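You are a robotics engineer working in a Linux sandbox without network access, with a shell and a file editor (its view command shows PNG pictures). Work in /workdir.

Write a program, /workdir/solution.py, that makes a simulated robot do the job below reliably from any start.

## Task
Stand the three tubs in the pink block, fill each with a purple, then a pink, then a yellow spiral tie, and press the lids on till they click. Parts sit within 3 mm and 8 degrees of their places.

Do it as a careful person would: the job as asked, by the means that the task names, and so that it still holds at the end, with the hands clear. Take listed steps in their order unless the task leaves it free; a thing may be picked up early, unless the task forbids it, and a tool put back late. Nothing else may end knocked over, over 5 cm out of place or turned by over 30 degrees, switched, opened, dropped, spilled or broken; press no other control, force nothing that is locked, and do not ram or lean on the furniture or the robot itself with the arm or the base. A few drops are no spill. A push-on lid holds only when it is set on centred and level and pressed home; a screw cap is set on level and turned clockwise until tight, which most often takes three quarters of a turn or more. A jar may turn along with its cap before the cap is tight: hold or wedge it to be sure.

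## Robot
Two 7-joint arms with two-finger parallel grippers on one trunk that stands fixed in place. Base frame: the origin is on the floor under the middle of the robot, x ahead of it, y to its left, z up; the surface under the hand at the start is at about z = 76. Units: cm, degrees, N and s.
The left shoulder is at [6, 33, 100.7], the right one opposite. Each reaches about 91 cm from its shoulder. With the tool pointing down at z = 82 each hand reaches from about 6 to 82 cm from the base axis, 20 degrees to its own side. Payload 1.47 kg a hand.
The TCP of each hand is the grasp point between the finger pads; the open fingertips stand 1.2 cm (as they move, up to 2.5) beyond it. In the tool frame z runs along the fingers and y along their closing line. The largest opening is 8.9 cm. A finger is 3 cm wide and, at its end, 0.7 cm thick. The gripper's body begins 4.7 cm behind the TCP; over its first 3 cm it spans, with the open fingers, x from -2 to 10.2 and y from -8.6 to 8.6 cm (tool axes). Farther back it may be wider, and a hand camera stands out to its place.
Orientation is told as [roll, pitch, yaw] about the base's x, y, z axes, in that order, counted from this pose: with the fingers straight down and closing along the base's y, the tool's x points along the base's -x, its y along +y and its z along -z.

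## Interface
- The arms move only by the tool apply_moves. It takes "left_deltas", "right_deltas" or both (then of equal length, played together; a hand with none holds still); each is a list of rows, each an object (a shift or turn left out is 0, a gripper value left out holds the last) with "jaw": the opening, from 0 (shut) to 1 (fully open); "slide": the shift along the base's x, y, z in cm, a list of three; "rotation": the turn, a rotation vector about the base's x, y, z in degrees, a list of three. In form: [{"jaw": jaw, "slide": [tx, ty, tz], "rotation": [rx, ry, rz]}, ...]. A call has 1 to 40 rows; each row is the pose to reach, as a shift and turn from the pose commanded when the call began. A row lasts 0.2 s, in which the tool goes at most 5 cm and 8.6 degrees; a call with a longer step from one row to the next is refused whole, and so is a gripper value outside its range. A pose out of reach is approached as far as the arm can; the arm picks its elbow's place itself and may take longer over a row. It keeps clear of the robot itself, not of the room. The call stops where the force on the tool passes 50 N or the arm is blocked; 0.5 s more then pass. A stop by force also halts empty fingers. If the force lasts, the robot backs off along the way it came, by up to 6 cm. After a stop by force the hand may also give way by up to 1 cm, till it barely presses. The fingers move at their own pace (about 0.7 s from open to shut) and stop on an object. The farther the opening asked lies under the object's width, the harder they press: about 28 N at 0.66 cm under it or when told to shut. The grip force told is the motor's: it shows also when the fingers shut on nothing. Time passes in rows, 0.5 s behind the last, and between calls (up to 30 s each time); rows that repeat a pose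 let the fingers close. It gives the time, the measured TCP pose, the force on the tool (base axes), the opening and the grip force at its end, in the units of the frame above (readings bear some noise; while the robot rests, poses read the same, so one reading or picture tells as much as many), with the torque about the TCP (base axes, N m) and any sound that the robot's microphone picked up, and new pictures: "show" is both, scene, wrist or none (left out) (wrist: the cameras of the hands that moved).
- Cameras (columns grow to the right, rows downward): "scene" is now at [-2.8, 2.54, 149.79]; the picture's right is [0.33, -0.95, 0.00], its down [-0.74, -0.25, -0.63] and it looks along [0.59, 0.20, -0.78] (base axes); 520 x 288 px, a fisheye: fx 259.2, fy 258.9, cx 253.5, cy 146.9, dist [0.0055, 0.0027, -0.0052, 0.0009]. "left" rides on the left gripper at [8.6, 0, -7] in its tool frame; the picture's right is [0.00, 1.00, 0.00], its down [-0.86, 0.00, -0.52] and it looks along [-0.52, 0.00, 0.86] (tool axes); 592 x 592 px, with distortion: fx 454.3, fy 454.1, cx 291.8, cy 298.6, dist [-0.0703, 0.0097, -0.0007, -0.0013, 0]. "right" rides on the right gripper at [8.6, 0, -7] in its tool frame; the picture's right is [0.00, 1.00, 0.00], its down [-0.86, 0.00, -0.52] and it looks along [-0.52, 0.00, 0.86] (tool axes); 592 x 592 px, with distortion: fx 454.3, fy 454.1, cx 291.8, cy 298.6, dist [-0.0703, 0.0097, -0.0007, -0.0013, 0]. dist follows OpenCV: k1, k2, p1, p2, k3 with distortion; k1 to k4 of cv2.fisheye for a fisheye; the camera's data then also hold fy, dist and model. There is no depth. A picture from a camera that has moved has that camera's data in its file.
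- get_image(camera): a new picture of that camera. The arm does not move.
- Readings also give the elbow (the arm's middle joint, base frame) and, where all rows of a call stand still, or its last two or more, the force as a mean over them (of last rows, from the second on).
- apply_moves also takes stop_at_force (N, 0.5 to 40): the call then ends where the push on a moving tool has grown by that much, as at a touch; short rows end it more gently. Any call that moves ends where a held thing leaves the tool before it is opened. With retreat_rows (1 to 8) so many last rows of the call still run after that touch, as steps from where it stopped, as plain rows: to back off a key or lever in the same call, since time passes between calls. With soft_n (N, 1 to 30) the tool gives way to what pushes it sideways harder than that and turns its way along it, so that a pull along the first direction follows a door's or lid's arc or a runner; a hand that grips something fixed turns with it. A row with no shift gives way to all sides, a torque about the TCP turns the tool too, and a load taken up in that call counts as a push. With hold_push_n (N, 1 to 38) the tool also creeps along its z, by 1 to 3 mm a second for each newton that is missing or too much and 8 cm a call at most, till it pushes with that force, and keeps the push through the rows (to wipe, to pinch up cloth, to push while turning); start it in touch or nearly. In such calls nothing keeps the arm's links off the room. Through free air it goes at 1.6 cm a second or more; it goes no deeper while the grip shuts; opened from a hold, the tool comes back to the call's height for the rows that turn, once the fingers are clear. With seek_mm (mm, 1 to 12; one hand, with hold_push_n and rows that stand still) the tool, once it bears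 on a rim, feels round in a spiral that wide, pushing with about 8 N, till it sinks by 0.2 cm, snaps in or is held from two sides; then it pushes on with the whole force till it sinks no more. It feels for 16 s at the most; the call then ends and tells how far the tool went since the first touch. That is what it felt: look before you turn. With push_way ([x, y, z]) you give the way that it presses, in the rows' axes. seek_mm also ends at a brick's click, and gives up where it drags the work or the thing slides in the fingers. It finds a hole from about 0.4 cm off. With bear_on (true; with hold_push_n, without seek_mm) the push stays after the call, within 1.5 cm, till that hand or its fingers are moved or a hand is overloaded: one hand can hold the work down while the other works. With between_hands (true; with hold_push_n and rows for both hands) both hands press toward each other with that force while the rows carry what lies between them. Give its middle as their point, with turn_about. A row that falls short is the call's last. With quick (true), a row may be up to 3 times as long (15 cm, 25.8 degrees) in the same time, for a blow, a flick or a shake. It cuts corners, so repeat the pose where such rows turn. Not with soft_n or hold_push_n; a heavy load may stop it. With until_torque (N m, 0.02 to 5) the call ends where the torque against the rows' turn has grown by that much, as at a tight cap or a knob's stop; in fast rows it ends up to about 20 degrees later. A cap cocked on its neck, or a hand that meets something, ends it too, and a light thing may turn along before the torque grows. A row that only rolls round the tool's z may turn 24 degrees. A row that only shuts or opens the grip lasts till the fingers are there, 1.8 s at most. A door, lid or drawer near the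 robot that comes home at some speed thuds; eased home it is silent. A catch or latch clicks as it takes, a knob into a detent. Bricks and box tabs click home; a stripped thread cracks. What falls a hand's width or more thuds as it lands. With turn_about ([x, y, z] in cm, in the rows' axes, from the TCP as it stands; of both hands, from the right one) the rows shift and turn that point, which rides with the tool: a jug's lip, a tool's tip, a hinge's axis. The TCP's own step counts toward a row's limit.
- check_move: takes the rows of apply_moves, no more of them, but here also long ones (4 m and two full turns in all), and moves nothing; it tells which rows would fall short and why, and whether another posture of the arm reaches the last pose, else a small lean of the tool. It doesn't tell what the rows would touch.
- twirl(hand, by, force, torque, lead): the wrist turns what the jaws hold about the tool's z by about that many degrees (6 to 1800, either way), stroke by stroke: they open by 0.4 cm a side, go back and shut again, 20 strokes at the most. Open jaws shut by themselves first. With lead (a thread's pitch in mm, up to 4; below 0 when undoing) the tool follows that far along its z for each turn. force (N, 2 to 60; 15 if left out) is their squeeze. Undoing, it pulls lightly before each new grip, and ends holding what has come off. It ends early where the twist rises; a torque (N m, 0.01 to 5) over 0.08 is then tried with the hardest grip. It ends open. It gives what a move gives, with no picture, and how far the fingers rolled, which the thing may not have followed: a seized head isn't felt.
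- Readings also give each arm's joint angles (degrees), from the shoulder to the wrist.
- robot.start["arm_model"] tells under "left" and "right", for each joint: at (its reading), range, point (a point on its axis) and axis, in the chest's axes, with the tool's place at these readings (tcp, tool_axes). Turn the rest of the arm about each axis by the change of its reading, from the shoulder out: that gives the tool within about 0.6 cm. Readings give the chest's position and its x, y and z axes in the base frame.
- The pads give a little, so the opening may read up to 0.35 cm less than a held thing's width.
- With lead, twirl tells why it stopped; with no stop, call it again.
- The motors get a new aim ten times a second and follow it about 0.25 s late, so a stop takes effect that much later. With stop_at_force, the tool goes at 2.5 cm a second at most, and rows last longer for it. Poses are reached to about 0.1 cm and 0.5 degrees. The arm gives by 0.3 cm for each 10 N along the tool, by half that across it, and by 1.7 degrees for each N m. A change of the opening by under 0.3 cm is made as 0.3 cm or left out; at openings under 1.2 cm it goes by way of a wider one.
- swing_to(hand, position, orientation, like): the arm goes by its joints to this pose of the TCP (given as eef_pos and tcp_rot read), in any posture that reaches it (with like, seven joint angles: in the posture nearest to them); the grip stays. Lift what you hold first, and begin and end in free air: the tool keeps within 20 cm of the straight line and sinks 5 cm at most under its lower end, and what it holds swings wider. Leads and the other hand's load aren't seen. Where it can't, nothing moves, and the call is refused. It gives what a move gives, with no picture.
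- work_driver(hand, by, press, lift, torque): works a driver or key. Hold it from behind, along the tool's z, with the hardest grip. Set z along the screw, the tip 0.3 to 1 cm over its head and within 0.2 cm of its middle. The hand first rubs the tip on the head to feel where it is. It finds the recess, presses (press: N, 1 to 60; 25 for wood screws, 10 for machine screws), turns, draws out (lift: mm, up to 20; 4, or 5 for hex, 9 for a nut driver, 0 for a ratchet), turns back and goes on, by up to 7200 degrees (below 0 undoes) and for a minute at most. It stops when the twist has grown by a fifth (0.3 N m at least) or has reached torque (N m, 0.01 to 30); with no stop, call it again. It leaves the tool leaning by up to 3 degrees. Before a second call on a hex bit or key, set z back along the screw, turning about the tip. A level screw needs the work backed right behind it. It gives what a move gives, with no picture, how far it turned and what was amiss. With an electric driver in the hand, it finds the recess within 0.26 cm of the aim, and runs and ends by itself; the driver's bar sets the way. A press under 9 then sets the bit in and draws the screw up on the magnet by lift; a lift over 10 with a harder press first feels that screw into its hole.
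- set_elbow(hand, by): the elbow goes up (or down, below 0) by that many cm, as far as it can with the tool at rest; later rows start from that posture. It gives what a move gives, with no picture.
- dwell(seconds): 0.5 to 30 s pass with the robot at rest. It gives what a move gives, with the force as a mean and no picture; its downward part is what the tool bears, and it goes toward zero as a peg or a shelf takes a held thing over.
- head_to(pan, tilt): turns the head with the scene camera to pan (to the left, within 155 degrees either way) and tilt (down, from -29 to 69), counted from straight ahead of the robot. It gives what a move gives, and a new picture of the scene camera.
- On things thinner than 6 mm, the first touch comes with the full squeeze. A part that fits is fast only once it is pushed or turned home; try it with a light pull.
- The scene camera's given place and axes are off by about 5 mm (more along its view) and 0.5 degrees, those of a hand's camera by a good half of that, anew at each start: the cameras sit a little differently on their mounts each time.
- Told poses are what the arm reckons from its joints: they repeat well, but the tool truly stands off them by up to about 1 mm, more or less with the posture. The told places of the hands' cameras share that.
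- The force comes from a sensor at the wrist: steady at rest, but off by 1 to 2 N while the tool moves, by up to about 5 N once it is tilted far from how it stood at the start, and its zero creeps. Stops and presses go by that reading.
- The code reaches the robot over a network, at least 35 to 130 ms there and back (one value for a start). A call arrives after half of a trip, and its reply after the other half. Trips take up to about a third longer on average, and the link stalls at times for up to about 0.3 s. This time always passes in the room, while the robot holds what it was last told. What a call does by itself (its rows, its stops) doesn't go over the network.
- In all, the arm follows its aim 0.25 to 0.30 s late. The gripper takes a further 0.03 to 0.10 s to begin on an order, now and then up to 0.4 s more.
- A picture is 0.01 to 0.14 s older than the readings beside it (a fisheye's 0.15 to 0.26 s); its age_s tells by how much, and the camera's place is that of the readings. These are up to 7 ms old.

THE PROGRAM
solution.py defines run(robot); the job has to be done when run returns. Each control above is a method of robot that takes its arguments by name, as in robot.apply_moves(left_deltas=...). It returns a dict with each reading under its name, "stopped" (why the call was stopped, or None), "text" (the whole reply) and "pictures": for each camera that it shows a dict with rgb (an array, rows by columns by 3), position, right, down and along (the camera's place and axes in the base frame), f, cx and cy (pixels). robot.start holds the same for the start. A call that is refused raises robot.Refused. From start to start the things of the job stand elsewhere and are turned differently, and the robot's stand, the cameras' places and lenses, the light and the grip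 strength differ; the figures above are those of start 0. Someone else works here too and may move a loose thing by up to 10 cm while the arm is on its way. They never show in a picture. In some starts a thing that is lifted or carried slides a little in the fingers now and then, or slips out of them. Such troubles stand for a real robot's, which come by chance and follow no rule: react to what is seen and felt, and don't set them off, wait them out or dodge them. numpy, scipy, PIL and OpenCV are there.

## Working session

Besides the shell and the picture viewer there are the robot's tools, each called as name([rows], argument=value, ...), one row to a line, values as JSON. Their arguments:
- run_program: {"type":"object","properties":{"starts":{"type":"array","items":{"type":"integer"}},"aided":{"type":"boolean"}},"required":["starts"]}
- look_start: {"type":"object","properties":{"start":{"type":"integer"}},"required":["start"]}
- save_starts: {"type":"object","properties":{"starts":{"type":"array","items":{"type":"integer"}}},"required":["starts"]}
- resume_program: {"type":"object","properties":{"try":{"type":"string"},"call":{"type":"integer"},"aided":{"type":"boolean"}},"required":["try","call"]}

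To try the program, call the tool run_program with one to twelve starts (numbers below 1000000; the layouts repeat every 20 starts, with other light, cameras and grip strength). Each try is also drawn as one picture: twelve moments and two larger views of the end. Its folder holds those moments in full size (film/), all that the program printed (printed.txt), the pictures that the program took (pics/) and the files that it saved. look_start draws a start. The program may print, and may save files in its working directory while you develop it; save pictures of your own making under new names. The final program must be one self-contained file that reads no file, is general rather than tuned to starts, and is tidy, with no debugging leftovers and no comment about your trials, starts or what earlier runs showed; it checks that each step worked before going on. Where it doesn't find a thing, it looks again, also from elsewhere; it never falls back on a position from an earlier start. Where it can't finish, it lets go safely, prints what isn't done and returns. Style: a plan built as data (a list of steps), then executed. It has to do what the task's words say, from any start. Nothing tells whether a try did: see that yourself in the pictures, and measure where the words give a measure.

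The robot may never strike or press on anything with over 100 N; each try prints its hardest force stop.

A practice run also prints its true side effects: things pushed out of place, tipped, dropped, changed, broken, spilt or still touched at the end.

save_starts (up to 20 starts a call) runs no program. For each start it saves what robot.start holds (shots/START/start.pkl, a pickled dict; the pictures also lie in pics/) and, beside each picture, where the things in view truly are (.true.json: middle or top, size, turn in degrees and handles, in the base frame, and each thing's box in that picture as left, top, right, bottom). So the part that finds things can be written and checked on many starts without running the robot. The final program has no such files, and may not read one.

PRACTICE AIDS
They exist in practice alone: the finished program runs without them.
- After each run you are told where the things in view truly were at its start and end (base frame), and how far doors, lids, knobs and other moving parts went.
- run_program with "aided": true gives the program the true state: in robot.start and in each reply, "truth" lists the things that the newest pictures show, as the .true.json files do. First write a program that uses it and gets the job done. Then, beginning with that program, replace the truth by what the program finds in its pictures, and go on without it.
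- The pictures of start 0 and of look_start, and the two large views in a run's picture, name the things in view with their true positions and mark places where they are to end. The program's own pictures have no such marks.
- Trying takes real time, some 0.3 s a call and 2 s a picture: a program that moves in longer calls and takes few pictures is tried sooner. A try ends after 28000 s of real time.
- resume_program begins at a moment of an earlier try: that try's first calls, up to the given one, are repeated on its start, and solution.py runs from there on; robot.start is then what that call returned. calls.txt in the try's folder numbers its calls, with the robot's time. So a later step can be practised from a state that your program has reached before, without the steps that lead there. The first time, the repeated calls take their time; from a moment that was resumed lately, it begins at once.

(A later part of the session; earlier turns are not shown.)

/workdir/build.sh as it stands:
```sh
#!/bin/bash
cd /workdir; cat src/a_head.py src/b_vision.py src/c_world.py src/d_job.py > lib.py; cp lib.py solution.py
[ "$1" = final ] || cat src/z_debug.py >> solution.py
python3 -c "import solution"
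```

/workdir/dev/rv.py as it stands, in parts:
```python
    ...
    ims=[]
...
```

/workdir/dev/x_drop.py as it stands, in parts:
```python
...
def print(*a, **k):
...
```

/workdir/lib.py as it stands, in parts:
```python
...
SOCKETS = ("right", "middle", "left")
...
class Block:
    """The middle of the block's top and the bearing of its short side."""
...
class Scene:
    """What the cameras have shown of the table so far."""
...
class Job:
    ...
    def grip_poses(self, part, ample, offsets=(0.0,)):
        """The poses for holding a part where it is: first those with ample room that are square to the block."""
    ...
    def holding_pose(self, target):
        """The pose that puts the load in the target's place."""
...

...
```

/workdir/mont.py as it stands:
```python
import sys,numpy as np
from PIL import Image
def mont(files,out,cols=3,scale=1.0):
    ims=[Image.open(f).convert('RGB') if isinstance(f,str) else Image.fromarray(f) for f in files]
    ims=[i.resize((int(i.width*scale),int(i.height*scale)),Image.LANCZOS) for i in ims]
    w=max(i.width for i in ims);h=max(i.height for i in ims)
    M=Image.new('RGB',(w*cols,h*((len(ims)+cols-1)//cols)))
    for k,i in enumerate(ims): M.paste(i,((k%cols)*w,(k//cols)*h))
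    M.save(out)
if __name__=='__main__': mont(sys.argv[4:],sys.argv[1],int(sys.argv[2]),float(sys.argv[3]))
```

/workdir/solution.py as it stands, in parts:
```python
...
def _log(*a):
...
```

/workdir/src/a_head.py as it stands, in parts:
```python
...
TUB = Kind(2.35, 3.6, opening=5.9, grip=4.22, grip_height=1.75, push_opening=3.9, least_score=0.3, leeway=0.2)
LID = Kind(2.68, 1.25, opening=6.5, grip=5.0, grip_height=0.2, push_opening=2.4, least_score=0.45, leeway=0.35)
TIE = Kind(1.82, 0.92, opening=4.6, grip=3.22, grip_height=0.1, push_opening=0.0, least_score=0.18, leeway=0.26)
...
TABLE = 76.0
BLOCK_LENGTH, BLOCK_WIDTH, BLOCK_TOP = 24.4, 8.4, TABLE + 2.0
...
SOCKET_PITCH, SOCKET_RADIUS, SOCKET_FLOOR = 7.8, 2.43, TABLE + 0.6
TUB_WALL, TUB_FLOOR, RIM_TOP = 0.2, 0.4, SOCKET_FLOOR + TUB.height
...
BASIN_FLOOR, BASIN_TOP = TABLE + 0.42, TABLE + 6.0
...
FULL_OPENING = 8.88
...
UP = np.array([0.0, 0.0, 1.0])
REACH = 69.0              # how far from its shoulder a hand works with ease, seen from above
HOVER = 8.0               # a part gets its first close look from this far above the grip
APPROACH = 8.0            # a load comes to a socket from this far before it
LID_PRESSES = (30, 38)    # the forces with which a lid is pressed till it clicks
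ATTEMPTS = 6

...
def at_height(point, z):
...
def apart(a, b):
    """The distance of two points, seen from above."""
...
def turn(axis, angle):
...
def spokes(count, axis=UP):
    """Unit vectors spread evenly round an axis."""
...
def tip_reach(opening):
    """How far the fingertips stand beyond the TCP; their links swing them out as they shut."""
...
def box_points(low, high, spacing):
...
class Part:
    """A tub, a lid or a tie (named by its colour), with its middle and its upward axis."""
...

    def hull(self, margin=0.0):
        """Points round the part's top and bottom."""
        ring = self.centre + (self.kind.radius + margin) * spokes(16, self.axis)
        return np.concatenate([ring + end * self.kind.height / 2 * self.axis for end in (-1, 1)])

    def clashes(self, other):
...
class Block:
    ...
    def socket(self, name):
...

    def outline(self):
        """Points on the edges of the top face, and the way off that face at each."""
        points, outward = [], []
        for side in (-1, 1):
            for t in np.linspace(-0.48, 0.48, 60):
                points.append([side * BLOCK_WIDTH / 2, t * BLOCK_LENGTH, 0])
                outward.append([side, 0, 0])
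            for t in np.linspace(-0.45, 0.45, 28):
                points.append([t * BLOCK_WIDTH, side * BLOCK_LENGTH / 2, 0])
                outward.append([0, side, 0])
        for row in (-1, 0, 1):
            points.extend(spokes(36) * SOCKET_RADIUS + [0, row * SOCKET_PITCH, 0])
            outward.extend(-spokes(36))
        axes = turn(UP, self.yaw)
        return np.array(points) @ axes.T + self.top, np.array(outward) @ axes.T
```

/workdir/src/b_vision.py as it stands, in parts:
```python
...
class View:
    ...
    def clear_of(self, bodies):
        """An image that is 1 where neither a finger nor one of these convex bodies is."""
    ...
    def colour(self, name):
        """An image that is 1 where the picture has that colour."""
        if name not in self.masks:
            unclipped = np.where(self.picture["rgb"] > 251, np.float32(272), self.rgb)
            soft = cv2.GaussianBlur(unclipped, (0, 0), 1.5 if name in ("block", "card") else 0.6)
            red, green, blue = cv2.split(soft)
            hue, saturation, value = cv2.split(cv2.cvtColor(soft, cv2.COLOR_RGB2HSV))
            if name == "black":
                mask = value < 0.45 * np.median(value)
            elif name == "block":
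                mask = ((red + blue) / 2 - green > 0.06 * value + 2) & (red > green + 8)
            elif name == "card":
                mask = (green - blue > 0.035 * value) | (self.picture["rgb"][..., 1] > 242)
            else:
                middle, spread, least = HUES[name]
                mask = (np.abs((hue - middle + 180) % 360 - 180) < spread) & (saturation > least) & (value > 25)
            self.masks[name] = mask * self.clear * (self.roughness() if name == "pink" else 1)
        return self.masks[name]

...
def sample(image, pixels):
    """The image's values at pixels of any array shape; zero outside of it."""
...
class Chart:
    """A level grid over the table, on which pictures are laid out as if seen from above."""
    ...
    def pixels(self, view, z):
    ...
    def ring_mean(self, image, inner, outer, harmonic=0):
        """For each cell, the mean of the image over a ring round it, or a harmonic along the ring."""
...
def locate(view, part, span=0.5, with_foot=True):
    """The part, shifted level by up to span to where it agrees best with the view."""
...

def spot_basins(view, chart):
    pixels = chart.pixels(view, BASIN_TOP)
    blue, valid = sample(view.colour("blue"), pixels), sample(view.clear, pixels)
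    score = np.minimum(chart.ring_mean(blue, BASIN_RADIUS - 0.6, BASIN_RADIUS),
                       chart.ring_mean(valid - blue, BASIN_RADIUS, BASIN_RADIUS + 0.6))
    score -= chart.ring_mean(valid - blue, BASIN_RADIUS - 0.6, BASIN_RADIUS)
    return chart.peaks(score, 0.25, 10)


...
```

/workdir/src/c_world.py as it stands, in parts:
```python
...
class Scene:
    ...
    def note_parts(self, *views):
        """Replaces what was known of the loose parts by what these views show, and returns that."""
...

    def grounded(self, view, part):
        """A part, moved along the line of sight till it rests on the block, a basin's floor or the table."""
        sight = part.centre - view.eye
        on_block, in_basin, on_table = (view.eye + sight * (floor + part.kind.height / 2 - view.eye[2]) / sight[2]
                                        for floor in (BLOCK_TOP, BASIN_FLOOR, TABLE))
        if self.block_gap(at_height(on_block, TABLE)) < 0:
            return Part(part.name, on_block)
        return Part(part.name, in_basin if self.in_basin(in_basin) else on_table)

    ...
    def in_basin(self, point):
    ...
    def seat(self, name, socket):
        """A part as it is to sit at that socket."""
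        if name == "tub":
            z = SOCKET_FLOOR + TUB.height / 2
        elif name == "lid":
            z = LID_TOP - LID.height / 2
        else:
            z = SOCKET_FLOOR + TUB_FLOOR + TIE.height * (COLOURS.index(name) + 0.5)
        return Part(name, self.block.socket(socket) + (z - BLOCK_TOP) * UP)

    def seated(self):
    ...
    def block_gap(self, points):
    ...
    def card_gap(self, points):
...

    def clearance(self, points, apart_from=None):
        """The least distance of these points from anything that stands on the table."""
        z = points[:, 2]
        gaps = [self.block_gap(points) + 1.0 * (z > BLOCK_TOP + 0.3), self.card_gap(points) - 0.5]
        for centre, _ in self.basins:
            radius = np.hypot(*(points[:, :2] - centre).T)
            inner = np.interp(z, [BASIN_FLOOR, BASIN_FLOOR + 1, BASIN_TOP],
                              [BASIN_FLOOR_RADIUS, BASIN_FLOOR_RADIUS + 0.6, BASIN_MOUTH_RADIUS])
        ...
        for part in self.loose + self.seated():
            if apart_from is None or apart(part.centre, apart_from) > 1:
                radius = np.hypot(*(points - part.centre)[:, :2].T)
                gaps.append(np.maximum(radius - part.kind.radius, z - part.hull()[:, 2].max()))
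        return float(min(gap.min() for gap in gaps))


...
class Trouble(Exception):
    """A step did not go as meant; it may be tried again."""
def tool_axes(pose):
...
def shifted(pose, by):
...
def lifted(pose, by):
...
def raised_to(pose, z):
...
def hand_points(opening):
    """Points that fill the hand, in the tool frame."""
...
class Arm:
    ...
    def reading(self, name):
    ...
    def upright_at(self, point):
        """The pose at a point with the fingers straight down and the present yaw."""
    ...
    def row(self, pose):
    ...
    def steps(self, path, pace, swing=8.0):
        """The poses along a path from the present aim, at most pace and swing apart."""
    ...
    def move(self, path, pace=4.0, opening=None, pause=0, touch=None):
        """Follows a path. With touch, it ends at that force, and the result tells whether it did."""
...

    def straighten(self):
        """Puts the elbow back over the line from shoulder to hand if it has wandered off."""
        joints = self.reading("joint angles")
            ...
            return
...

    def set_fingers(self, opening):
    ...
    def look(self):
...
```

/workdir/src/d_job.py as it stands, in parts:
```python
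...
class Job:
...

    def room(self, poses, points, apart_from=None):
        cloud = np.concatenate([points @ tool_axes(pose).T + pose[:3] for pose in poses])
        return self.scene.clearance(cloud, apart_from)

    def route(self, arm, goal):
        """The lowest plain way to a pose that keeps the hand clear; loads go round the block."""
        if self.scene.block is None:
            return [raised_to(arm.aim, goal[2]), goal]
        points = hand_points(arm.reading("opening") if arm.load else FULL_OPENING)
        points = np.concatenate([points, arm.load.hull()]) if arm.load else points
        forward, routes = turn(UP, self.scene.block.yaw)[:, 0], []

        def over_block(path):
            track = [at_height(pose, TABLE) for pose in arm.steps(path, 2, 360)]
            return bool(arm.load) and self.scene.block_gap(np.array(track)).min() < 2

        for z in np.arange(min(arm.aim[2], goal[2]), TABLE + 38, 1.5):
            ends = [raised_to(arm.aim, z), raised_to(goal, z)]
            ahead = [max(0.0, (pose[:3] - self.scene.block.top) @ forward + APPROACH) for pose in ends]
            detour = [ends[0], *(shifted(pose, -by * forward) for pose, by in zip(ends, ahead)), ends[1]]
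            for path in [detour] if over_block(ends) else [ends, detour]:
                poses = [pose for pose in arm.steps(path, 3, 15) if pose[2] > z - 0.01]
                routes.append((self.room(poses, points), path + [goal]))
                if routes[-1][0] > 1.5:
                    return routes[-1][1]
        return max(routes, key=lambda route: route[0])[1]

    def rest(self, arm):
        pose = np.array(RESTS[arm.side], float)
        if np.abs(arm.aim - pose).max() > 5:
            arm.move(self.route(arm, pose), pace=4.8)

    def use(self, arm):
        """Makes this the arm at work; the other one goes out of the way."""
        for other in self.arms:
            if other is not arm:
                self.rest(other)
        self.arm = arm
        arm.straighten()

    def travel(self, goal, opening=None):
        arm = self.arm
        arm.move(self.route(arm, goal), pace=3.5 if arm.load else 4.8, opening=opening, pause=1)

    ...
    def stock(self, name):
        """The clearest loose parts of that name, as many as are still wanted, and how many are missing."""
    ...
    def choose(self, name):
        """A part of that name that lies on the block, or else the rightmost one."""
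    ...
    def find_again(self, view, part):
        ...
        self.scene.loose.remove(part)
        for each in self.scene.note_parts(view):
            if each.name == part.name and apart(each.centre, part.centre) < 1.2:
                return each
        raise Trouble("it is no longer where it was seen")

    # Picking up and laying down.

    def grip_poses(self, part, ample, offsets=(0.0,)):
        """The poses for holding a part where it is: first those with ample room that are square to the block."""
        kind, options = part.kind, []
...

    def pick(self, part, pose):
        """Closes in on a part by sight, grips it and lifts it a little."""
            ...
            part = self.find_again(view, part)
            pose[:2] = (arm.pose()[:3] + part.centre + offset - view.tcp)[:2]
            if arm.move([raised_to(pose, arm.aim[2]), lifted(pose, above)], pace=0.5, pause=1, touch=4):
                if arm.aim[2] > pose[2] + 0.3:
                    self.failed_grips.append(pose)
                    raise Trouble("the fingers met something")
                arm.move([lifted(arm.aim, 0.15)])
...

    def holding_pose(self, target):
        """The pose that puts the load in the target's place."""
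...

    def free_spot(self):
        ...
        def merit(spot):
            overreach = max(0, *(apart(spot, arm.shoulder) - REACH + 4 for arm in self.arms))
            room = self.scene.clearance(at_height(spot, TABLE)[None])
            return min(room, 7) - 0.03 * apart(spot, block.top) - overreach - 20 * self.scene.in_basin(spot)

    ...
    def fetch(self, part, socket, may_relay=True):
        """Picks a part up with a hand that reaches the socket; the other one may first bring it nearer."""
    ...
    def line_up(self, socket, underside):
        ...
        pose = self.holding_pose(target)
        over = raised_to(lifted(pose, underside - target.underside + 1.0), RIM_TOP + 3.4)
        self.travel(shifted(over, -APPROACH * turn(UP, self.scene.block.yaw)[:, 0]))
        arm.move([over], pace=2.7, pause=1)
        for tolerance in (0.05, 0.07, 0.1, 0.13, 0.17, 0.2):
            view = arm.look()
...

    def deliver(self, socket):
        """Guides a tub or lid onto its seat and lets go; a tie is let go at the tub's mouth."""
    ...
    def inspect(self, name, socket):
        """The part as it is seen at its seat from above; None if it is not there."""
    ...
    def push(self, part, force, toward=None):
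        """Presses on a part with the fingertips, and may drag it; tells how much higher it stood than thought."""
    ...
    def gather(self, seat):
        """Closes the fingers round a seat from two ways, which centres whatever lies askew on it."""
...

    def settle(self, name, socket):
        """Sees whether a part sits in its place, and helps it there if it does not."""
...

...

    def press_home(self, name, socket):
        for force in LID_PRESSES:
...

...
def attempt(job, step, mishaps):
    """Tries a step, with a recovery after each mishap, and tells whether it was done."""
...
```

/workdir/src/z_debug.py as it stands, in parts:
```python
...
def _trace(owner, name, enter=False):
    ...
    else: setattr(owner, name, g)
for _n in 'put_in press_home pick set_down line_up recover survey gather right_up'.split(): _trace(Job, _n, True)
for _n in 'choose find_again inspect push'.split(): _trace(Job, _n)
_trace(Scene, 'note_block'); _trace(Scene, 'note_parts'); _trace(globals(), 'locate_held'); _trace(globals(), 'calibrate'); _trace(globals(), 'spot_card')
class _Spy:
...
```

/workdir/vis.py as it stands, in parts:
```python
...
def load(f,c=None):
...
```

```bash
cd /workdir && rm -rf src_v2 && cp -r src src_v2 && python3 - <<'EOF'
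import re
def sub(path, old, new):
    s=open(path).read(); assert s.count(old)==1,(path,old,s.count(old)); open(path,'w').write(s.replace(old,new))
A,B,C,D=['src/'+n for n in ('a_head.py','b_vision.py','c_world.py','d_job.py')]

sub(A,'''APPROACH = 8.0            # a load comes to a socket from this far before it
''','''DRAG = 3.5                # a part that cannot be gripped where it lies is dragged this far
''')
sub(A,'ATTEMPTS = 6','ATTEMPTS = 8')
sub(A,'''    def outline(self):''','''    def hull(self, margin=0.0):
        half = np.array([BLOCK_WIDTH / 2 + margin, BLOCK_LENGTH / 2 + margin, 0])
        return box_points(at_height(-half, TABLE - BLOCK_TOP), half, 2) @ turn(UP, self.yaw).T + self.top

    def outline(self):''')

sub(B,'''            elif name == "block":
                mask = ((red''','''            elif name == "lid":
                mask = (saturation < 0.2) & (value > min(1.3 * np.median(value[saturation < 0.3]), 235))
            elif name == "block":
                mask = ((red''')
sub(B,'''def spot_basins(view, chart):''','''def spot_patch(view, chart, part, known):
    """A tie or lid in any attitude, where most of its colour shows beside the known things; or None."""
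    mask = view.colour(part.name) * view.clear_of(each.hull(0.3) for each in known)
    score = chart.ring_mean(sample(mask, chart.pixels(view, part.centre[2])), -1, part.kind.radius)
    peaks = chart.peaks(gaussian_filter(score, 4), 0.13, 2 * part.kind.radius)
    return [Part(part.name, at_height(xy, part.centre[2]), share) for xy, share in peaks]


def spot_basins(view, chart):''')

sub(C,'''    def grounded(self, view, part):''','''    def spot_stray(self, view, name):
        """A tie or lid under the hand that is not known as loose since it leans on something; or None."""
        known = [self.block, *self.seated(), *(part for part in self.loose if part.name == name)]
        for patch in spot_patch(view, Chart(view.tcp - 11, view.tcp + 11), Part(name, (TABLE + 1.3) * UP), known):
            if self.card_gap(np.linspace(view.eye, patch.centre, 40)).min() > 0.5:
                floor = BASIN_FLOOR if self.in_basin(patch.centre) else TABLE
                return Part(name, at_height(patch.centre, floor + patch.kind.height / 2), patch.score)
        return None

    def grounded(self, view, part):''')
sub(C,'''    def clearance(self, points, apart_from=None):
        """The least distance of these points from anything that stands on the table."""''','''    def gaps(self, points, apart_from=None):
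        """The distance of each point from the nearest thing that stands on the table."""''')
sub(C,'''apart(part.centre, apart_from) > 1:''','''apart(part.centre, apart_from) > 0.5:''')
sub(C,'''        return float(min(gap.min() for gap in gaps))''','''        return np.min(gaps, 0)''')
sub(C,'''    def straighten(self):''','''    def wipe(self, by, force):
        """Slides the hand level while it keeps pressing down, and lifts it off."""
        rows = [self.row(pose) for pose in self.steps([shifted(self.aim, by)], 0.15)]
        self.robot.apply_moves(hold_push_n=force, **{f"{self.side}_deltas": rows})
        self.reply = self.robot.apply_moves(**{f"{self.side}_deltas": [{"slide": [0, 0, z]} for z in (0.5, 2, 2)]})
        self.aim = self.pose()

    def straighten(self):''')

s=open(D).read()
a=s.index('    def room(self'); b=s.index('    def rest(self')
s=s[:a]+'''    def room(self, poses, points, apart_from=None):
        cloud = np.concatenate([points @ tool_axes(pose).T + pose[:3] for pose in poses])
        return self.scene.gaps(cloud, apart_from).min()

    def bypass(self, arm, goal):
        """The pose by way of which a load passes over the fewest things that it could fall on."""
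        start, end, block = at_height(arm.aim, BASIN_FLOOR), at_height(goal, BASIN_FLOOR), self.scene.block

        def cost(via):
            total = 2 * max(0, (via - block.top) @ turn(UP, block.yaw)[:, 0])
            total += 10 * max(0, apart(via, arm.shoulder) - REACH)
            for a, b in ((start, via), (via, end)):
                gaps = self.scene.gaps(np.linspace(a, b, 25)) - arm.load.kind.radius
                total += apart(a, b) * (1 + 5 * np.clip(1 - gaps, 0, 3).mean())
            return total

        via = min((start + end) / 2 + box_points((-16, -16, 0), (16, 16, 0), 2), key=cost)
        share = apart(start, via) / (apart(start, via) + apart(via, end) + 1e-6)
        yaws = arm.yaws(via)
        return np.r_[via, 0, 0, np.clip(arm.aim[5] + share * (goal[5] - arm.aim[5]), yaws.min(), yaws.max())]

    def route(self, arm, goal):
        """The lowest plain way to a pose that keeps the hand clear, if need be round the block's front."""
        block = self.scene.block
        if block is None:
            return [raised_to(arm.aim, goal[2]), goal]
        points = hand_points(arm.reading("opening") if arm.load else FULL_OPENING)
        points = np.concatenate([points, arm.load.hull()]) if arm.load else points
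        forward, routes = turn(UP, block.yaw)[:, 0], []
        direct = [self.bypass(arm, goal)] if arm.load else []
        detour = [shifted(pose, -max(0.0, (pose[:3] - block.top) @ forward + BLOCK_WIDTH) * forward)
                  for pose in (arm.aim, goal)]
        for z, vias in product(np.arange(min(arm.aim[2], goal[2]), TABLE + 38, 1.0), (direct, detour)):
            path = [raised_to(pose, z) for pose in (arm.aim, *vias, goal)]
            poses = [pose for pose in arm.steps(path, 3, 15) if pose[2] > z - 0.01]
            routes.append((self.room(poses, points), path + [goal]))
            if routes[-1][0] > 1.5:
                break
        return max(routes, key=lambda route: route[0])[1]

'''+s[b:]
open(D,'w').write(s)

sub(D,'''        for each in self.scene.note_parts(view):
            if each.name == part.name and apart(each.centre, part.centre) < 1.2:
                return each
        raise Trouble("it is no longer where it was seen")
''','''        for each in self.scene.note_parts(view):
            if each.name == part.name and apart(each.centre, part.centre) < 1.2:
                return each
        part = locate(view, part)
        if part.certainty < 1.4:
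            raise Trouble("it is no longer where it was seen")
        self.scene.loose.append(part)
        return part
''')
sub(D,'''    def pick(self, part, pose):''','''    def hemmed_in(self, part, pose):
        """Whether a part leans on something, leaves the fingers no room or has defied two grips."""
        return (self.scene.gaps(part.centre[None], part.centre)[0] < part.kind.radius - 0.45
                or self.room([pose], hand_points(part.kind.opening), part.centre) < -0.1
                or sum(apart(pose, each) < 1.5 for each in self.failed_grips) > 1)

    def loosen(self, part):
        """Drags a part with the fingertips to where it has more room."""
        arm, kind, options = self.arm, part.kind, []
        way = max(spokes(24), key=lambda ray: self.scene.gaps(
            np.linspace(part.centre, part.centre + DRAG * ray, 4), part.centre).sum())
        top = part.centre + (kind.height / 2 + tip_reach(kind.push_opening)) * UP
        points = hand_points(kind.push_opening)
        for yaw, offset in product(arm.yaws(top)[::2], (0.0, 0.5, 1.0, 1.5, 2.0)):
            pose = np.r_[top + offset * way, 0, 0, yaw]
            room = self.room([pose, shifted(pose, DRAG * way)], points, part.centre)
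            options.append((min(room, 0.3) - 0.3 * offset - 0.001 * abs(yaw - arm.aim[5]), pose))
        pose = max(options, key=lambda option: option[0])[1]
        self.travel(lifted(pose, HOVER), kind.push_opening)
        arm.move([lifted(pose, -0.6)], pace=0.4, touch=2.5)
        if arm.aim[2] < pose[2] + 2 * kind.radius - kind.height:
            arm.wipe(DRAG * way, 2.5)

    def pick(self, part, pose):''')
sub(D,'''- view.tcp)[:2]
''','''- view.tcp)[:2]
            if self.hemmed_in(part, pose):
                self.loosen(part)
                raise Trouble("it had to be dragged clear")
''')
sub(D,'''self.scene.clearance(at_height(spot, TABLE)[None])''','''self.scene.gaps(at_height(spot, TABLE)[None])[0]''')
sub(D,'''        over = raised_to(lifted(pose, underside - target.underside + 1.0), RIM_TOP + 3.4)
        self.travel(shifted(over, -APPROACH * turn(UP, self.scene.block.yaw)[:, 0]))
        arm.move([over], pace=2.7, pause=1)
''','''        self.travel(raised_to(lifted(pose, underside - target.underside + 1.0), RIM_TOP + 3.4))
''')
sub(D,'''pace=3.5 if arm.load else 4.8''','''pace=2.5 if arm.load else 4.8''')
s=open(D).read()
a=s.index('    def settle(self'); b=s.index('    def press_home(self')
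s=s[:a]+'''    def unjam(self, seat):
        """Lifts out a tub that stands askew in its socket, if there is one."""
        arm = self.arm
        pose = arm.upright_at(at_height(seat.centre, BLOCK_TOP + 0.6 + tip_reach(TUB.grip)))
        arm.move([lifted(pose, 5)], opening=7.3, pause=2)
        arm.move([pose], pace=0.4, touch=4)
        arm.set_fingers(TUB.grip)
        if arm.reading("opening") > TUB.grip + 0.2:
            arm.load = Part("tub", (pose[2] - seat.centre[2]) * UP)
            arm.move([lifted(pose, 4)], pace=0.4)
            raise Trouble("it stood askew")
        arm.set_fingers(TUB.opening)

    def settle(self, name, socket):
        """Tells whether a part is at its seat, and helps it in if it lies askew there."""
        for tries_left in (3, 2, 1, 0):
            part, seat = self.inspect(name, socket), self.scene.seat(name, socket)
            if part and apart(part.centre, seat.centre) < seat.kind.leeway + 0.03 * (3 - tries_left):
                if seat.kind is not LID or self.push(seat, 3) < 0.4:
                    return True
            if seat.kind is TUB:
                self.unjam(seat)
                return False
            if part and seat.kind is TIE:
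                self.push(part, 3, toward=seat.centre)
            elif tries_left % 2:
                self.gather(seat)
            elif self.push(seat, 4) < -0.15:
                return False
        raise Trouble("it lies askew on its seat")

    def retrieve(self, name, socket):
        """Seeks a part that went missing under the hand, and tells whether it has ended up in its seat."""
        stray = name != "tub" and self.scene.spot_stray(self.arm.look(), name)
        if stray and self.scene.block_gap(stray.centre) > 0:
            self.loosen(stray)
            raise Trouble("it had to be dragged clear")
        return apart(self.arm.aim, self.scene.block.socket(socket)) < SOCKET_PITCH / 2 and self.settle(name, socket)

    # The steps of the plan.

    def put_in(self, name, socket):
        _, missing = self.stock(name)
        if not (missing and self.retrieve(name, socket)):
            self.fetch(self.choose(name), socket)
            self.arm.sounds = ""
            self.deliver(socket)
            if not self.settle(name, socket):
                raise Trouble("it did not land in its place")
        self.scene.fitted.append((name, socket))

'''+s[b:]
open(D,'w').write(s)
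sub('src/z_debug.py',"gather right_up'","gather unjam loosen'")
sub('src/z_debug.py',"_trace(Scene, 'note_block');","_trace(Scene, 'spot_stray'); _trace(Job, 'bypass'); _trace(Scene, 'note_block');")
EOF
./build.sh && ls shots/0 shots/0/pics && python3 - <<'EOF'
import json,glob
print(open(glob.glob('/workdir/shots/0/pics/*scene*.true.json')[0]).read()[:900])
EOF
```

```text
shots/0:
pics
start.pkl

shots/0/pics:
000_left.json
000_left.png
000_left.true.json
000_right.json
000_right.png
000_right.true.json
000_scene.json
000_scene.png
000_scene.true.json
{"time_s": 0.0, "things": [{"name": "counter display block", "centre": [59.4, 19.1, 77.0], "size": [24.4, 8.4, 2.0], "yaw": -92.0, "tilt": 0, "foot_top_z": [76.0, 78.0], "box": [231, 119, 300, 155]}, {"name": "tie tub", "centre": [47.0, 29.5, 77.8], "size": [4.7, 4.6, 3.6], "yaw": 99.0, "tilt": 0, "foot_top_z": [76.0, 79.6], "box": [220, 144, 234, 160]}, {"name": "spiral hair tie", "centre": [50.4, 50.9, 76.9], "size": [3.7, 3.6, 0.9], "yaw": 92.0, "tilt": 0, "foot_top_z": [76.4, 77.3]}, {"name": "spiral hair tie", "centre": [53.3, -6.6, 76.9], "size": [3.7, 3.6, 0.9], "yaw": 116.0, "tilt": 0, "foot_top_z": [76.4, 77.3], "box": [324, 162, 334, 171]}, {"name": "tie tub", "centre": [50.6, 18.9, 77.8], "size": [4.7, 4.6, 3.6], "yaw": -98.0, "tilt": 0, "foot_top_z": [76.0, 79.6], "box": [252, 144, 265, 160]}, {"name": "spiral hair tie", "centre": [44.4, -13.1, 76.9], "size": [3.7, 3.6, 0.9],
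```

```bash
cd /workdir && cat > dev/plan.py <<'EOF'
import sys,json,time; sys.path.insert(0,'/workdir/dev')
from rv import *
from mont import mont
class R: pass
def things(s):
    T={}
    for k in range(s,80,20):
      for f in glob.glob(f'/workdir/shots/{k}/pics/*.true.json'):
        for t in json.load(open(f))['things']:
            if not any(u['name']==t['name'] and apart(u['centre'],t['centre'])<1.5 for u in T.values()): T[len(T)]=t
    return list(T.values())
ims=[]
for s in map(int,sys.argv[1:]):
    r=R(); r.start=pickle.load(open(f'/workdir/shots/{s}/start.pkl','rb')); job=Job(r); sc=job.scene
    for t in things(s):
        c=np.array(t['centre'],float)
        if 'block' in t['name']: sc.block=Block(at_height(c,BLOCK_TOP),t['yaw']%180-90)
        elif 'basin' in t['name']: sc.basins.append((c[:2],1))
        elif 'leaflet' in t['name']: y=t['yaw']%180-90; sc.card=(at_height(c,TABLE)-9.65*turn(UP,y)[:,0],y)
        elif 'hair' in t['name']: sc.loose.append(Part('pink',c))
        elif t['name']=='tie tub': sc.loose.append(Part('tub',c))
        elif t['name']=='tub lid': sc.loose.append(Part('lid',c))
    im=np.full((420,700,3),255,np.uint8); P=lambda p:(int((66-p[1])*7),int((80-p[0])*7))
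    for c,_ in sc.basins: cv2.circle(im,P(c),int(11.5*7),(0,120,255),1); cv2.circle(im,P(c),int(8.7*7),(0,120,255),1)
    for p in sc.loose: cv2.circle(im,P(p.centre),int(p.kind.radius*7),(0,0,0),1)
    for p in sc.block.outline()[0]: cv2.circle(im,P(p),1,(255,100,150),-1)
    out=[]; t0=time.time()
    for name,n in (('tub',1),('pink',3),('lid',1)):
      for socket in SOCKETS*n:
        ps=[p for p in sc.loose if p.name==name]
        if not ps: continue
        part=min(ps,key=lambda p:p.centre[1]*(-1 if name=='pink' and socket=='left' else 1)); goal=sc.block.socket(socket)
        arm=job.arm=min(job.arms,key=lambda a:max(apart(part.centre,a.shoulder),apart(goal,a.shoulder)))
        pose=job.grip_poses(part,1.2,(0,-.5,.5))[0]; room=job.room([pose],hand_points(part.kind.opening),part.centre); hem=job.hemmed_in(part,pose)
        sc.loose.remove(part); arm.aim=lifted(pose,1.5); arm.load=Part(name,(part.centre-pose[:3])@tool_axes(pose)); arm.reply={f'{arm.side}_opening':2*part.kind.radius}
        g=raised_to(job.holding_pose(Part(name,at_height(goal,81))),RIM_TOP+3.4); path=job.route(arm,g)
        pts=[arm.aim]+path; col={'tub':(0,160,0),'pink':(255,0,0),'lid':(0,0,255)}[name]
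        for a,b in zip(pts,pts[1:]): cv2.line(im,P(a),P(b),col,1,cv2.LINE_AA)
        out.append(f"{name[0]}{room:.1f}{'H' if hem else ''}/{path[0][2]:.0f}{'D' if len(path)>4 else ''}")
        if name!='pink': sc.fitted.append((name,socket))
    print(s,' '.join(out),round(time.time()-t0)); ims.append(im)
mont(ims[:6],'/tmp/m.png',2,1.0)
EOF
python3 dev/plan.py $(seq 0 19)
```

```text
0 t1.3/83D t2.9/82D t5.6/82D p0.3/86 p0.3/86 p0.6/86 p0.3/86 p0.4/86 p0.3/86 p0.4/86 p0.4/86 l4.1/85 l7.8/85 l3.9/85 10
1 t6.7/83 t4.5/82D t5.5/82D p0.4/86 p0.3/86 p1.3/84 p0.3/86 p0.3/86 p2.5/84 p0.2/86 p2.3/84 p6.4/84 l1.4/85 l4.1/85 l15.0/85 10
2 t2.1/82D t1.6/82D t1.4/82D p0.3/86 p0.3/86 p0.7/86 p0.4/86 p0.3/86 p0.4/86 p0.3/86 p0.3/86 l1.8/85 l2.2/85 l6.5/85 9
3 t1.3/82D t2.8/82D t4.8/82D p0.3/86 p0.3/86 p0.3/86 p0.2/86 p0.2/86 p0.6/86 p0.3/86 p0.2/86 p0.7/86 l3.8/85 l4.1/85 l3.7/85 10
4 t4.0/86 t2.4/86 t3.8/82D p0.4/86 p0.2/86 p1.3/84 p0.3/86 p0.3/86 p2.8/84 p0.4/86 p2.0/84 p6.4/84 l6.2/85 l5.6/85 l18.9/85 10
5 t3.3/82D t3.3/82D t1.3/82D p0.3/86 p0.3/86 p0.3/86 p0.3/86 p0.4/86 p0.4/86 p0.3/86 p0.3/86 p0.3/86 l4.1/85 l2.7/85 l3.7/85 11
6 t2.8/83 t1.3/86 t2.5/82D p0.3/86 p0.3/86 p0.3/86 p0.3/86 p0.2/86 p0.4/86 p0.2/86 p0.3/86 p0.4/86 l4.1/85 l5.3/85 l10.2/85 11
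7 t1.6/83 t3.3/82D t1.7/82D p0.3/86 p0.3/86 p0.4/86 p0.4/86 p0.2/86 p0.0/86 p0.3/86 p0.4/86 l3.0/85 l3.1/85 l11.3/85 10
8 t4.7/82D t3.7/82D t1.9/82D p0.3/86 p0.2/86 p0.3/86 p0.3/86 p0.3/86 p0.6/86 p0.4/86 p0.6/86 p0.4/86 l1.4/85 l1.4/85 l7.4/85 11
9 t2.8/83 t2.3/82D t4.6/82D p0.3/86 p0.3/86 p1.6/84 p0.3/86 p0.3/86 p1.3/84 p0.3/86 p3.7/84 p14.3/84 l1.1/85 l1.3/85 l12.4/85 10
10 t2.7/83 t4.6/82D t4.1/82D p0.3/86 p0.2/86 p0.3/86 p0.3/86 p0.3/86 p0.7/86 p0.3/86 p0.3/86 p0.2/86 l1.4/85 l5.9/85 l1.3/85 11
11 t1.3/82D t5.0/82D t2.8/83 p0.3/86 p0.3/86 p0.3/86 p0.3/86 p0.4/86 p0.7/86 p0.3/86 p0.3/86 p0.3/86 l1.5/85 l1.6/85 l3.8/85 11
12 t2.7/83 t1.3/84 t5.1/82D p0.4/86 p0.2/86 p0.4/86 p0.3/86 p0.3/86 p0.3/86 p0.3/86 p0.3/86 p0.3/86 l1.6/85 l4.1/85 l2.8/85 11
13 t2.8/82D t2.3/82D t4.7/82D p0.2/86 p0.4/86 p0.2/86 p0.2/86 p0.3/86 p0.6/86 p0.3/86 p0.4/86 p0.3/86 l1.3/85 l4.7/85 l7.4/85 11
14 t3.3/82D t1.2/82D t5.6/82D p0.2/86 p0.4/86 p0.4/86 p0.3/86 p0.3/86 p0.6/86 p0.3/86 p0.3/86 p0.3/86 l7.4/85 l7.6/85 l4.8/85 10
15 t1.6/82D t1.6/82D t3.5/82D p0.4/86 p0.4/86 p1.2/84 p0.3/86 p0.3/86 p2.2/84 p0.2/86 p2.8/84 p6.4/84 l2.9/85 l3.5/85 l10.2/85 10
16 t1.2/82D t2.3/82D t3.3/82D p0.3/86 p0.3/86 p0.3/86 p0.3/86 p0.4/86 p0.4/86 p0.3/86 p0.3/86 p0.0/86 l1.4/85 l3.4/85 l4.6/85 10
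17 t2.8/84 t4.6/82D t5.9/83 p0.3/86 p0.3/86 p1.2/84 p0.3/86 p0.3/86 p3.3/84 p0.3/86 p1.6/84 p7.0/84 l5.8/85 l5.7/85 l13.8/85 10
18 t4.2/82D t1.2/82D t-0.7H/103 p0.3/86 p0.3/86 p0.3/86 p0.4/86 p0.2/86 p0.7/86 p0.3/86 p0.3/86 l4.0/85 l3.9/85 l2.0/85 9
19 t4.1/82D t3.9/82D t3.1/82D p2.2/84 p1.3/84 p1.2/84 p1.2/84 p3.8/84 p2.2/84 p9.5/84 p2.7/84 p10.2/84 l1.7/85 l14.0/85 l4.3/85 10
```

View /tmp/m.png

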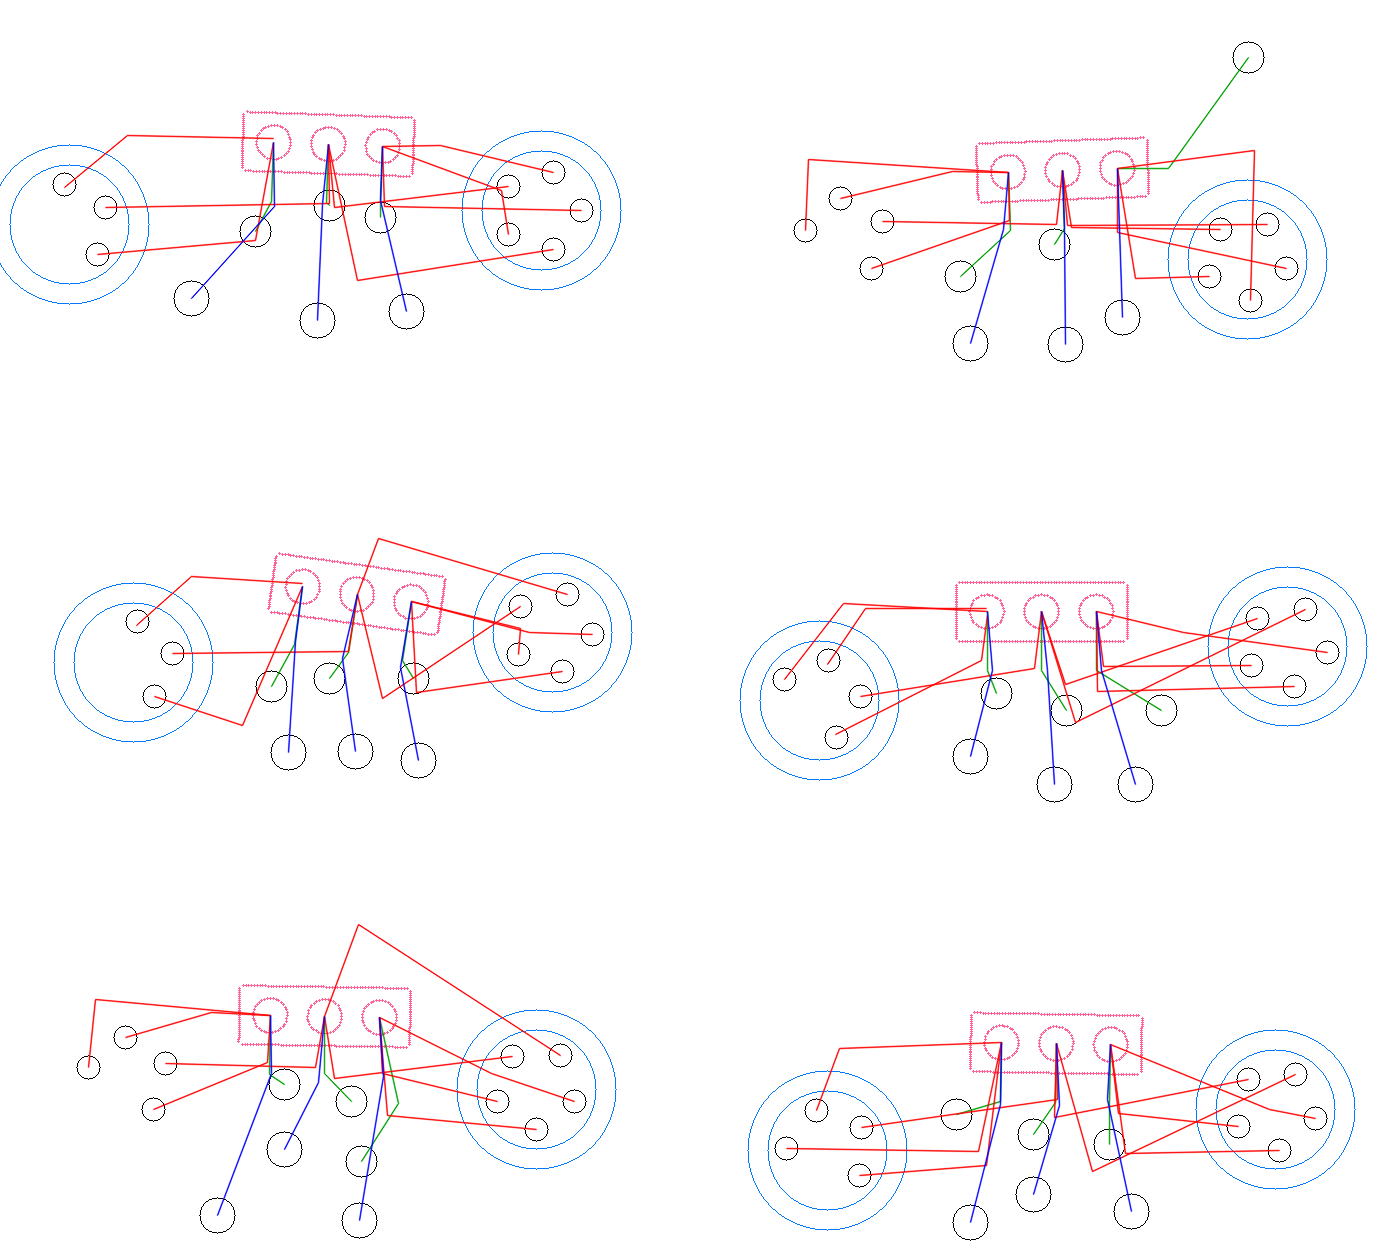

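```bash
cd /workdir && grep -E "spot_card|>> pick \( <tub" runs/013_start18/log.txt | cut -c1-200; awk -F'[][ ]' '$2>=50 && $2<=61' runs/013_start18/log.txt | grep mv | sed 's/ q \[[^]]*\]//' | cut -c1-140; python3 - <<'EOF'
import sys,re; sys.path.insert(0,'/workdir/dev')
from rv import *
# room of every real pick in recent runs
res=[]
for r in sorted(glob.glob('/workdir/runs/01[23]_*')):
    L=open(r+'/log.txt').read().splitlines()
    for i,l in enumerate(L):
        m=re.search(r'>> pick \( <(\w+) \[([^\]]*)\].*> \[([^\]]*)\]',l)
        if not m: continue
        n=next(int(re.match(r'\[(\d+)',x).group(1)) for x in L[i:] if ' pic ' in x)
        d=pickle.load(open(f'{r}/v{n:04d}.pkl','rb')); sc=Scene(); sc.block=Block(**d['block']); sc.card=d['card']; sc.basins=d['basins']
        p=Part(m.group(1),np.array(m.group(2).split(),float)); pose=np.array(m.group(3).split(),float)
        res.append((round(sc.gaps(hand_points(p.kind.opening)@tool_axes(pose).T+pose[:3]).min(),2),r[14:],n,p.name,pose))
for x in sorted(res,key=lambda x:x[0])[:8]: print(x)
EOF
python3 dev/rv.py 013_start18 53 55
```

```text
[16 18.2] spot_card -> ([59.05 10.65 76.  ] 4.29)
[17 18.2] >> pick ( <tub [36.38 10.05 77.8 ] s0.58 t0.0 err[-0.12  0.05  0.  ] ttilt 0> [36.38 10.05 80.06  0.    0.    0.93])
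[34 47.9] >> pick ( <tub [41.91 34.13 77.8 ] s0.68 t0.0 err[-0.09  0.03  0.  ] ttilt 0> [41.91 34.13 80.06  0.    0.   71.79])
[51 73.5] >> pick ( <tub [62.54 38.32 77.8 ] s0.61 t0.0 err[-0.06  0.02  0.  ] ttilt 0> [62.82 38.73 80.06  0.    0.   55.36])
[52 79.5]    mv l 23 [62.81, 38.73, 88.02] [0.3, 0.3, 55.3] F [-0.1, 0.0, -0.1] o 5.97 0.0  
[54 83.1]    mv l 13 [62.96, 38.71, 82.89] [0.3, 0.2, 55.3] F [-0.1, -0.1, 0.3] o 5.97 0.0  
[56 85.6]    mv l 8 [62.95, 38.77, 80.02] [0.3, 0.2, 55.3] F [0.1, -0.1, 0.2] o 5.97 0.1  
[57 86.8]    mv l 2 [62.95, 38.76, 80.03] [0.3, 0.2, 55.3] F [0.1, -0.1, 0.3] o 4.67 16.2  
[58 87.9]    mv l 2 [62.93, 38.76, 81.57] [0.3, 0.2, 55.3] F [0.1, -0.2, -0.3] o 4.67 16.1  
[59 93.8]    mv l 26 [43.43, 28.91, 83.6] [0.3, 0.3, 8.8] F [0.0, 0.0, 0.0] o 4.67 16.2  
[60 95.2]    mv l 4 [51.44, 28.84, 83.56] [0.3, 0.3, 8.8] F [-0.1, -0.3, 0.0] o 4.67 15.6  
(np.float64(-0.48), '013_start18', 169, 'pink', array([31.93, 49.47, 78.94,  0.  ,  0.  , 54.41]))
(np.float64(-0.43), '013_start18', 53, 'tub', array([62.82, 38.73, 80.06,  0.  ,  0.  , 55.36]))
(np.float64(0.04), '013_start16', 74, 'purple', array([ 39.45, -15.3 ,  78.94,   0.  ,   0.  ,  10.72]))
(np.float64(0.07), '013_start124', 139, 'pink', array([48.89, -7.1 , 78.94,  0.  ,  0.  , 38.91]))
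(np.float64(0.09), '013_start124', 70, 'purple', array([ 38.35, -10.45,  78.94,   0.  ,   0.  ,  -7.34]))
(np.float64(0.09), '013_start19', 114, 'purple', array([40.11, 42.97, 78.94,  0.  ,  0.  , 30.48]))
(np.float64(0.1), '013_start16', 154, 'pink', array([42.69, 47.58, 78.94,  0.  ,  0.  , 35.68]))
(np.float64(0.1), '013_start19', 150, 'pink', array([ 39.19, -11.17,  78.94,   0.  ,   0.  ,  60.92]))
```

```bash
cd /workdir && cat > dev/ed.py <<'EOF'
A,B,C,D,Z=['/workdir/src/'+n for n in ('a_head.py','b_vision.py','c_world.py','d_job.py','z_debug.py')]
def sub(path, old, new):
    s=open(path).read(); assert s.count(old)==1,(path,old,s.count(old)); open(path,'w').write(s.replace(old,new))
def between(path,a,b,new):
    s=open(path).read(); i=s.index(a); j=s.index(b,i+1); open(path,'w').write(s[:i]+new+s[j:])
EOF
python3 - <<'EOF'
import sys; sys.path.insert(0,'/workdir/dev')
from ed import *
between(D,'    def hemmed_in(','    def holding_pose(','''    def loosen(self, part):
        """Drags a part with the fingertips to where it has more room."""
        arm, kind, options = self.arm, part.kind, []
        way = max(spokes(24), key=lambda ray: self.scene.gaps(
            np.linspace(part.centre, part.centre + DRAG * ray, 4), part.centre).sum())
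        top = part.centre + (kind.height / 2 + tip_reach(kind.push_opening)) * UP
        points = hand_points(kind.push_opening)
        for yaw, offset in product(arm.yaws(top)[::2], (0.0, 0.5, 1.0, 1.5, 2.0)):
            pose = np.r_[top + offset * way, 0, 0, yaw]
            room = self.room([pose, shifted(pose, DRAG * way)], points, part.centre)
            options.append((min(room, 0.3) - 0.3 * offset - 0.001 * abs(yaw - arm.aim[5]), pose))
        pose = max(options, key=lambda option: option[0])[1]
        self.travel(lifted(pose, 5), kind.push_opening)
        if arm.move([lifted(pose, -0.6)], pace=0.4, touch=2.5) and arm.aim[2] < pose[2] + 1.5 * kind.radius:
            arm.wipe(DRAG * way, 2.5)

    def close_in(self, part, pose):
        """Lowers the fingers round a part by sight; gives the part as last seen, and whether they got there."""
        arm, offset = self.arm, pose[:3] - part.centre
        self.travel(lifted(pose, HOVER), part.kind.opening)
        for above in (2.8, 0.0):
            view = arm.look()
            part = self.find_again(view, part)
            pose[:2] = (arm.pose()[:3] + part.centre + offset - view.tcp)[:2]
            if self.scene.gaps(part.centre[None], part.centre)[0] < part.kind.radius - 0.45:
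                return part, False
            if arm.move([raised_to(pose, arm.aim[2]), lifted(pose, above)], pace=0.5, pause=1, touch=4):
                if arm.aim[2] > pose[2] + 0.3:
                    return part, False
                arm.move([lifted(arm.aim, 0.15)])
        return part, True

    def pick(self, part, pose):
        """Grips a part and lifts it a little; one that cannot be gripped is loosened for the next attempt."""
        arm, kind = self.arm, part.kind
        part, reached = self.close_in(part, pose)
        if reached:
            arm.set_fingers(kind.grip)
        if not reached or abs(arm.reading("opening") - 2 * kind.radius) > 0.26:
            self.failed_grips.append(pose)
            arm.set_fingers(kind.opening)
            self.loosen(part)
            raise Trouble("it could not be gripped where it lay")
        self.scene.loose.remove(part)
        arm.load = Part(part.name, (part.centre - at_height(pose, arm.pose()[2])) @ tool_axes(pose) * [1, 0, 1])
        arm.move([lifted(arm.aim, 1.5)], pace=0.75)

''')
sub(D,'''            total = 2 * max(0, (via - block.top) @ turn(UP, block.yaw)[:, 0])
            total += 10 * max(0, apart(via, arm.shoulder) - REACH)
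''','''            total = 30 * max(0, (via - block.top) @ turn(UP, block.yaw)[:, 0], apart(via, arm.shoulder) - REACH)
''')
sub(D,'''product(np.arange(min(arm.aim[2], goal[2]), TABLE + 38, 1.0), (direct, detour)):''','''product(np.arange(lowest, TABLE + 38, 1.0), (direct, detour)):''')
sub(D,'''        for z, vias in product(''','''        lowest = (max if arm.load else min)(arm.aim[2], goal[2])
        for z, vias in product(''')
EOF
grep -n "offset" src_v2/d_job.py
```

```text
107:    def grip_poses(self, part, ample, offsets=(0.0,)):
112:        for yaw, offset in product(self.arm.yaws(middle), offsets):
113:            pose = np.r_[middle + offset * turn(UP, yaw)[:, 0], 0, 0, yaw]
116:            options.append((merit + min(merit, 0.2) - 1.2 * abs(offset) - 0.5 * failures, pose))
129:        offset = pose[:3] - part.centre
134:            pose[:2] = (arm.pose()[:3] + part.centre + offset - view.tcp)[:2]
146:        offset[2] = arm.pose()[2] - part.centre[2]
147:        arm.load = Part(part.name, -offset @ tool_axes(pose))
```

```bash
cd /workdir && python3 - <<'EOF'
import sys; sys.path.insert(0,'/workdir/dev')
from ed import *
sub(D,'''        arm, kind = self.arm, part.kind
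        part, reached = self.close_in(part, pose)''','''        arm, kind, offset = self.arm, part.kind, part.centre - pose[:3]
        part, reached = self.close_in(part, pose)''')
sub(D,'''(part.centre - at_height(pose, arm.pose()[2])) @ tool_axes(pose) * [1, 0, 1])''','''at_height(offset, part.centre[2] - arm.pose()[2]) @ tool_axes(pose))''')
EOF
cat > dev/x_drop.py <<'EOF'

# dev only: lets the load go at an awkward place of its carry, as a slip would
_D = dict(seen=set(), rng=None, step=None, armed=False)
_P = dict(tub=0.0, lid=1.0, tie=1.0)
_pi = Job.put_in
def _pi2(self, name, socket):
    _D['step'] = (name, socket); return _pi(self, name, socket)
Job.put_in = _pi2
_tr = Job.travel
def _tr2(job, goal, opening=None):
    arm = job.arm
    if _D['rng'] is None: _D['rng'] = np.random.default_rng(int(arm.robot.start['pictures']['left']['rgb'].mean() * 1000))
    rng = _D['rng']
    if not arm.load or _D['step'] in _D['seen'] or apart(goal, job.scene.block.socket(_D['step'][1])) > 2: return _tr(job, goal, opening)
    _D['seen'].add(_D['step'])
    if rng.random() >= _P.get(arm.load.name, _P['tie']): return _tr(job, goal, opening)
    kind = arm.load.kind; path = job.route(arm, goal)
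    fine = [p for p in arm.steps(path, 0.25) if p[2] > path[1][2] - 0.01 and apart(p, arm.aim) > 1]
    gaps = job.scene.gaps(np.array([at_height(p, BASIN_FLOOR) for p in fine])) - kind.radius
    i = int(rng.choice(np.flatnonzero(gaps < 0.2))); spot = fine[i]; j = max(i - 3, 0)
    before = arm.steps([path[0]] + fine[j % 10:j + 1:10], 2.6); after = [fine[min(j + k, len(fine) - 1)] for k in (10, 20)]
    jaw = (2 * kind.radius + 0.8) / FULL_OPENING; key = arm.side + '_deltas'
    rows = [arm.row(p) for p in before + after]
    for r in rows[len(before):]: r['jaw'] = jaw
    arm.robot.apply_moves(**{key: rows[-40:]}); arm.aim = after[-1]
    arm.reply = arm.robot.apply_moves(**{key: [{'jaw': kind.grip / FULL_OPENING}]})
    _log('DROP', arm.load.name, _D['step'], spot[:3].round(1)); arm.load = None
    raise Trouble('it slipped out of the fingers')
Job.travel = _tr2
_print = print
def print(*a, **k):
    if 'file' in k or 'slipped out' not in str(a[0]): _print(*[str(x)[:150] if 'file' not in k else x for x in a], **k)
EOF
./build.sh && cat dev/x_drop.py >> solution.py && python3 -c "import solution"
```

```text
(no output)
```

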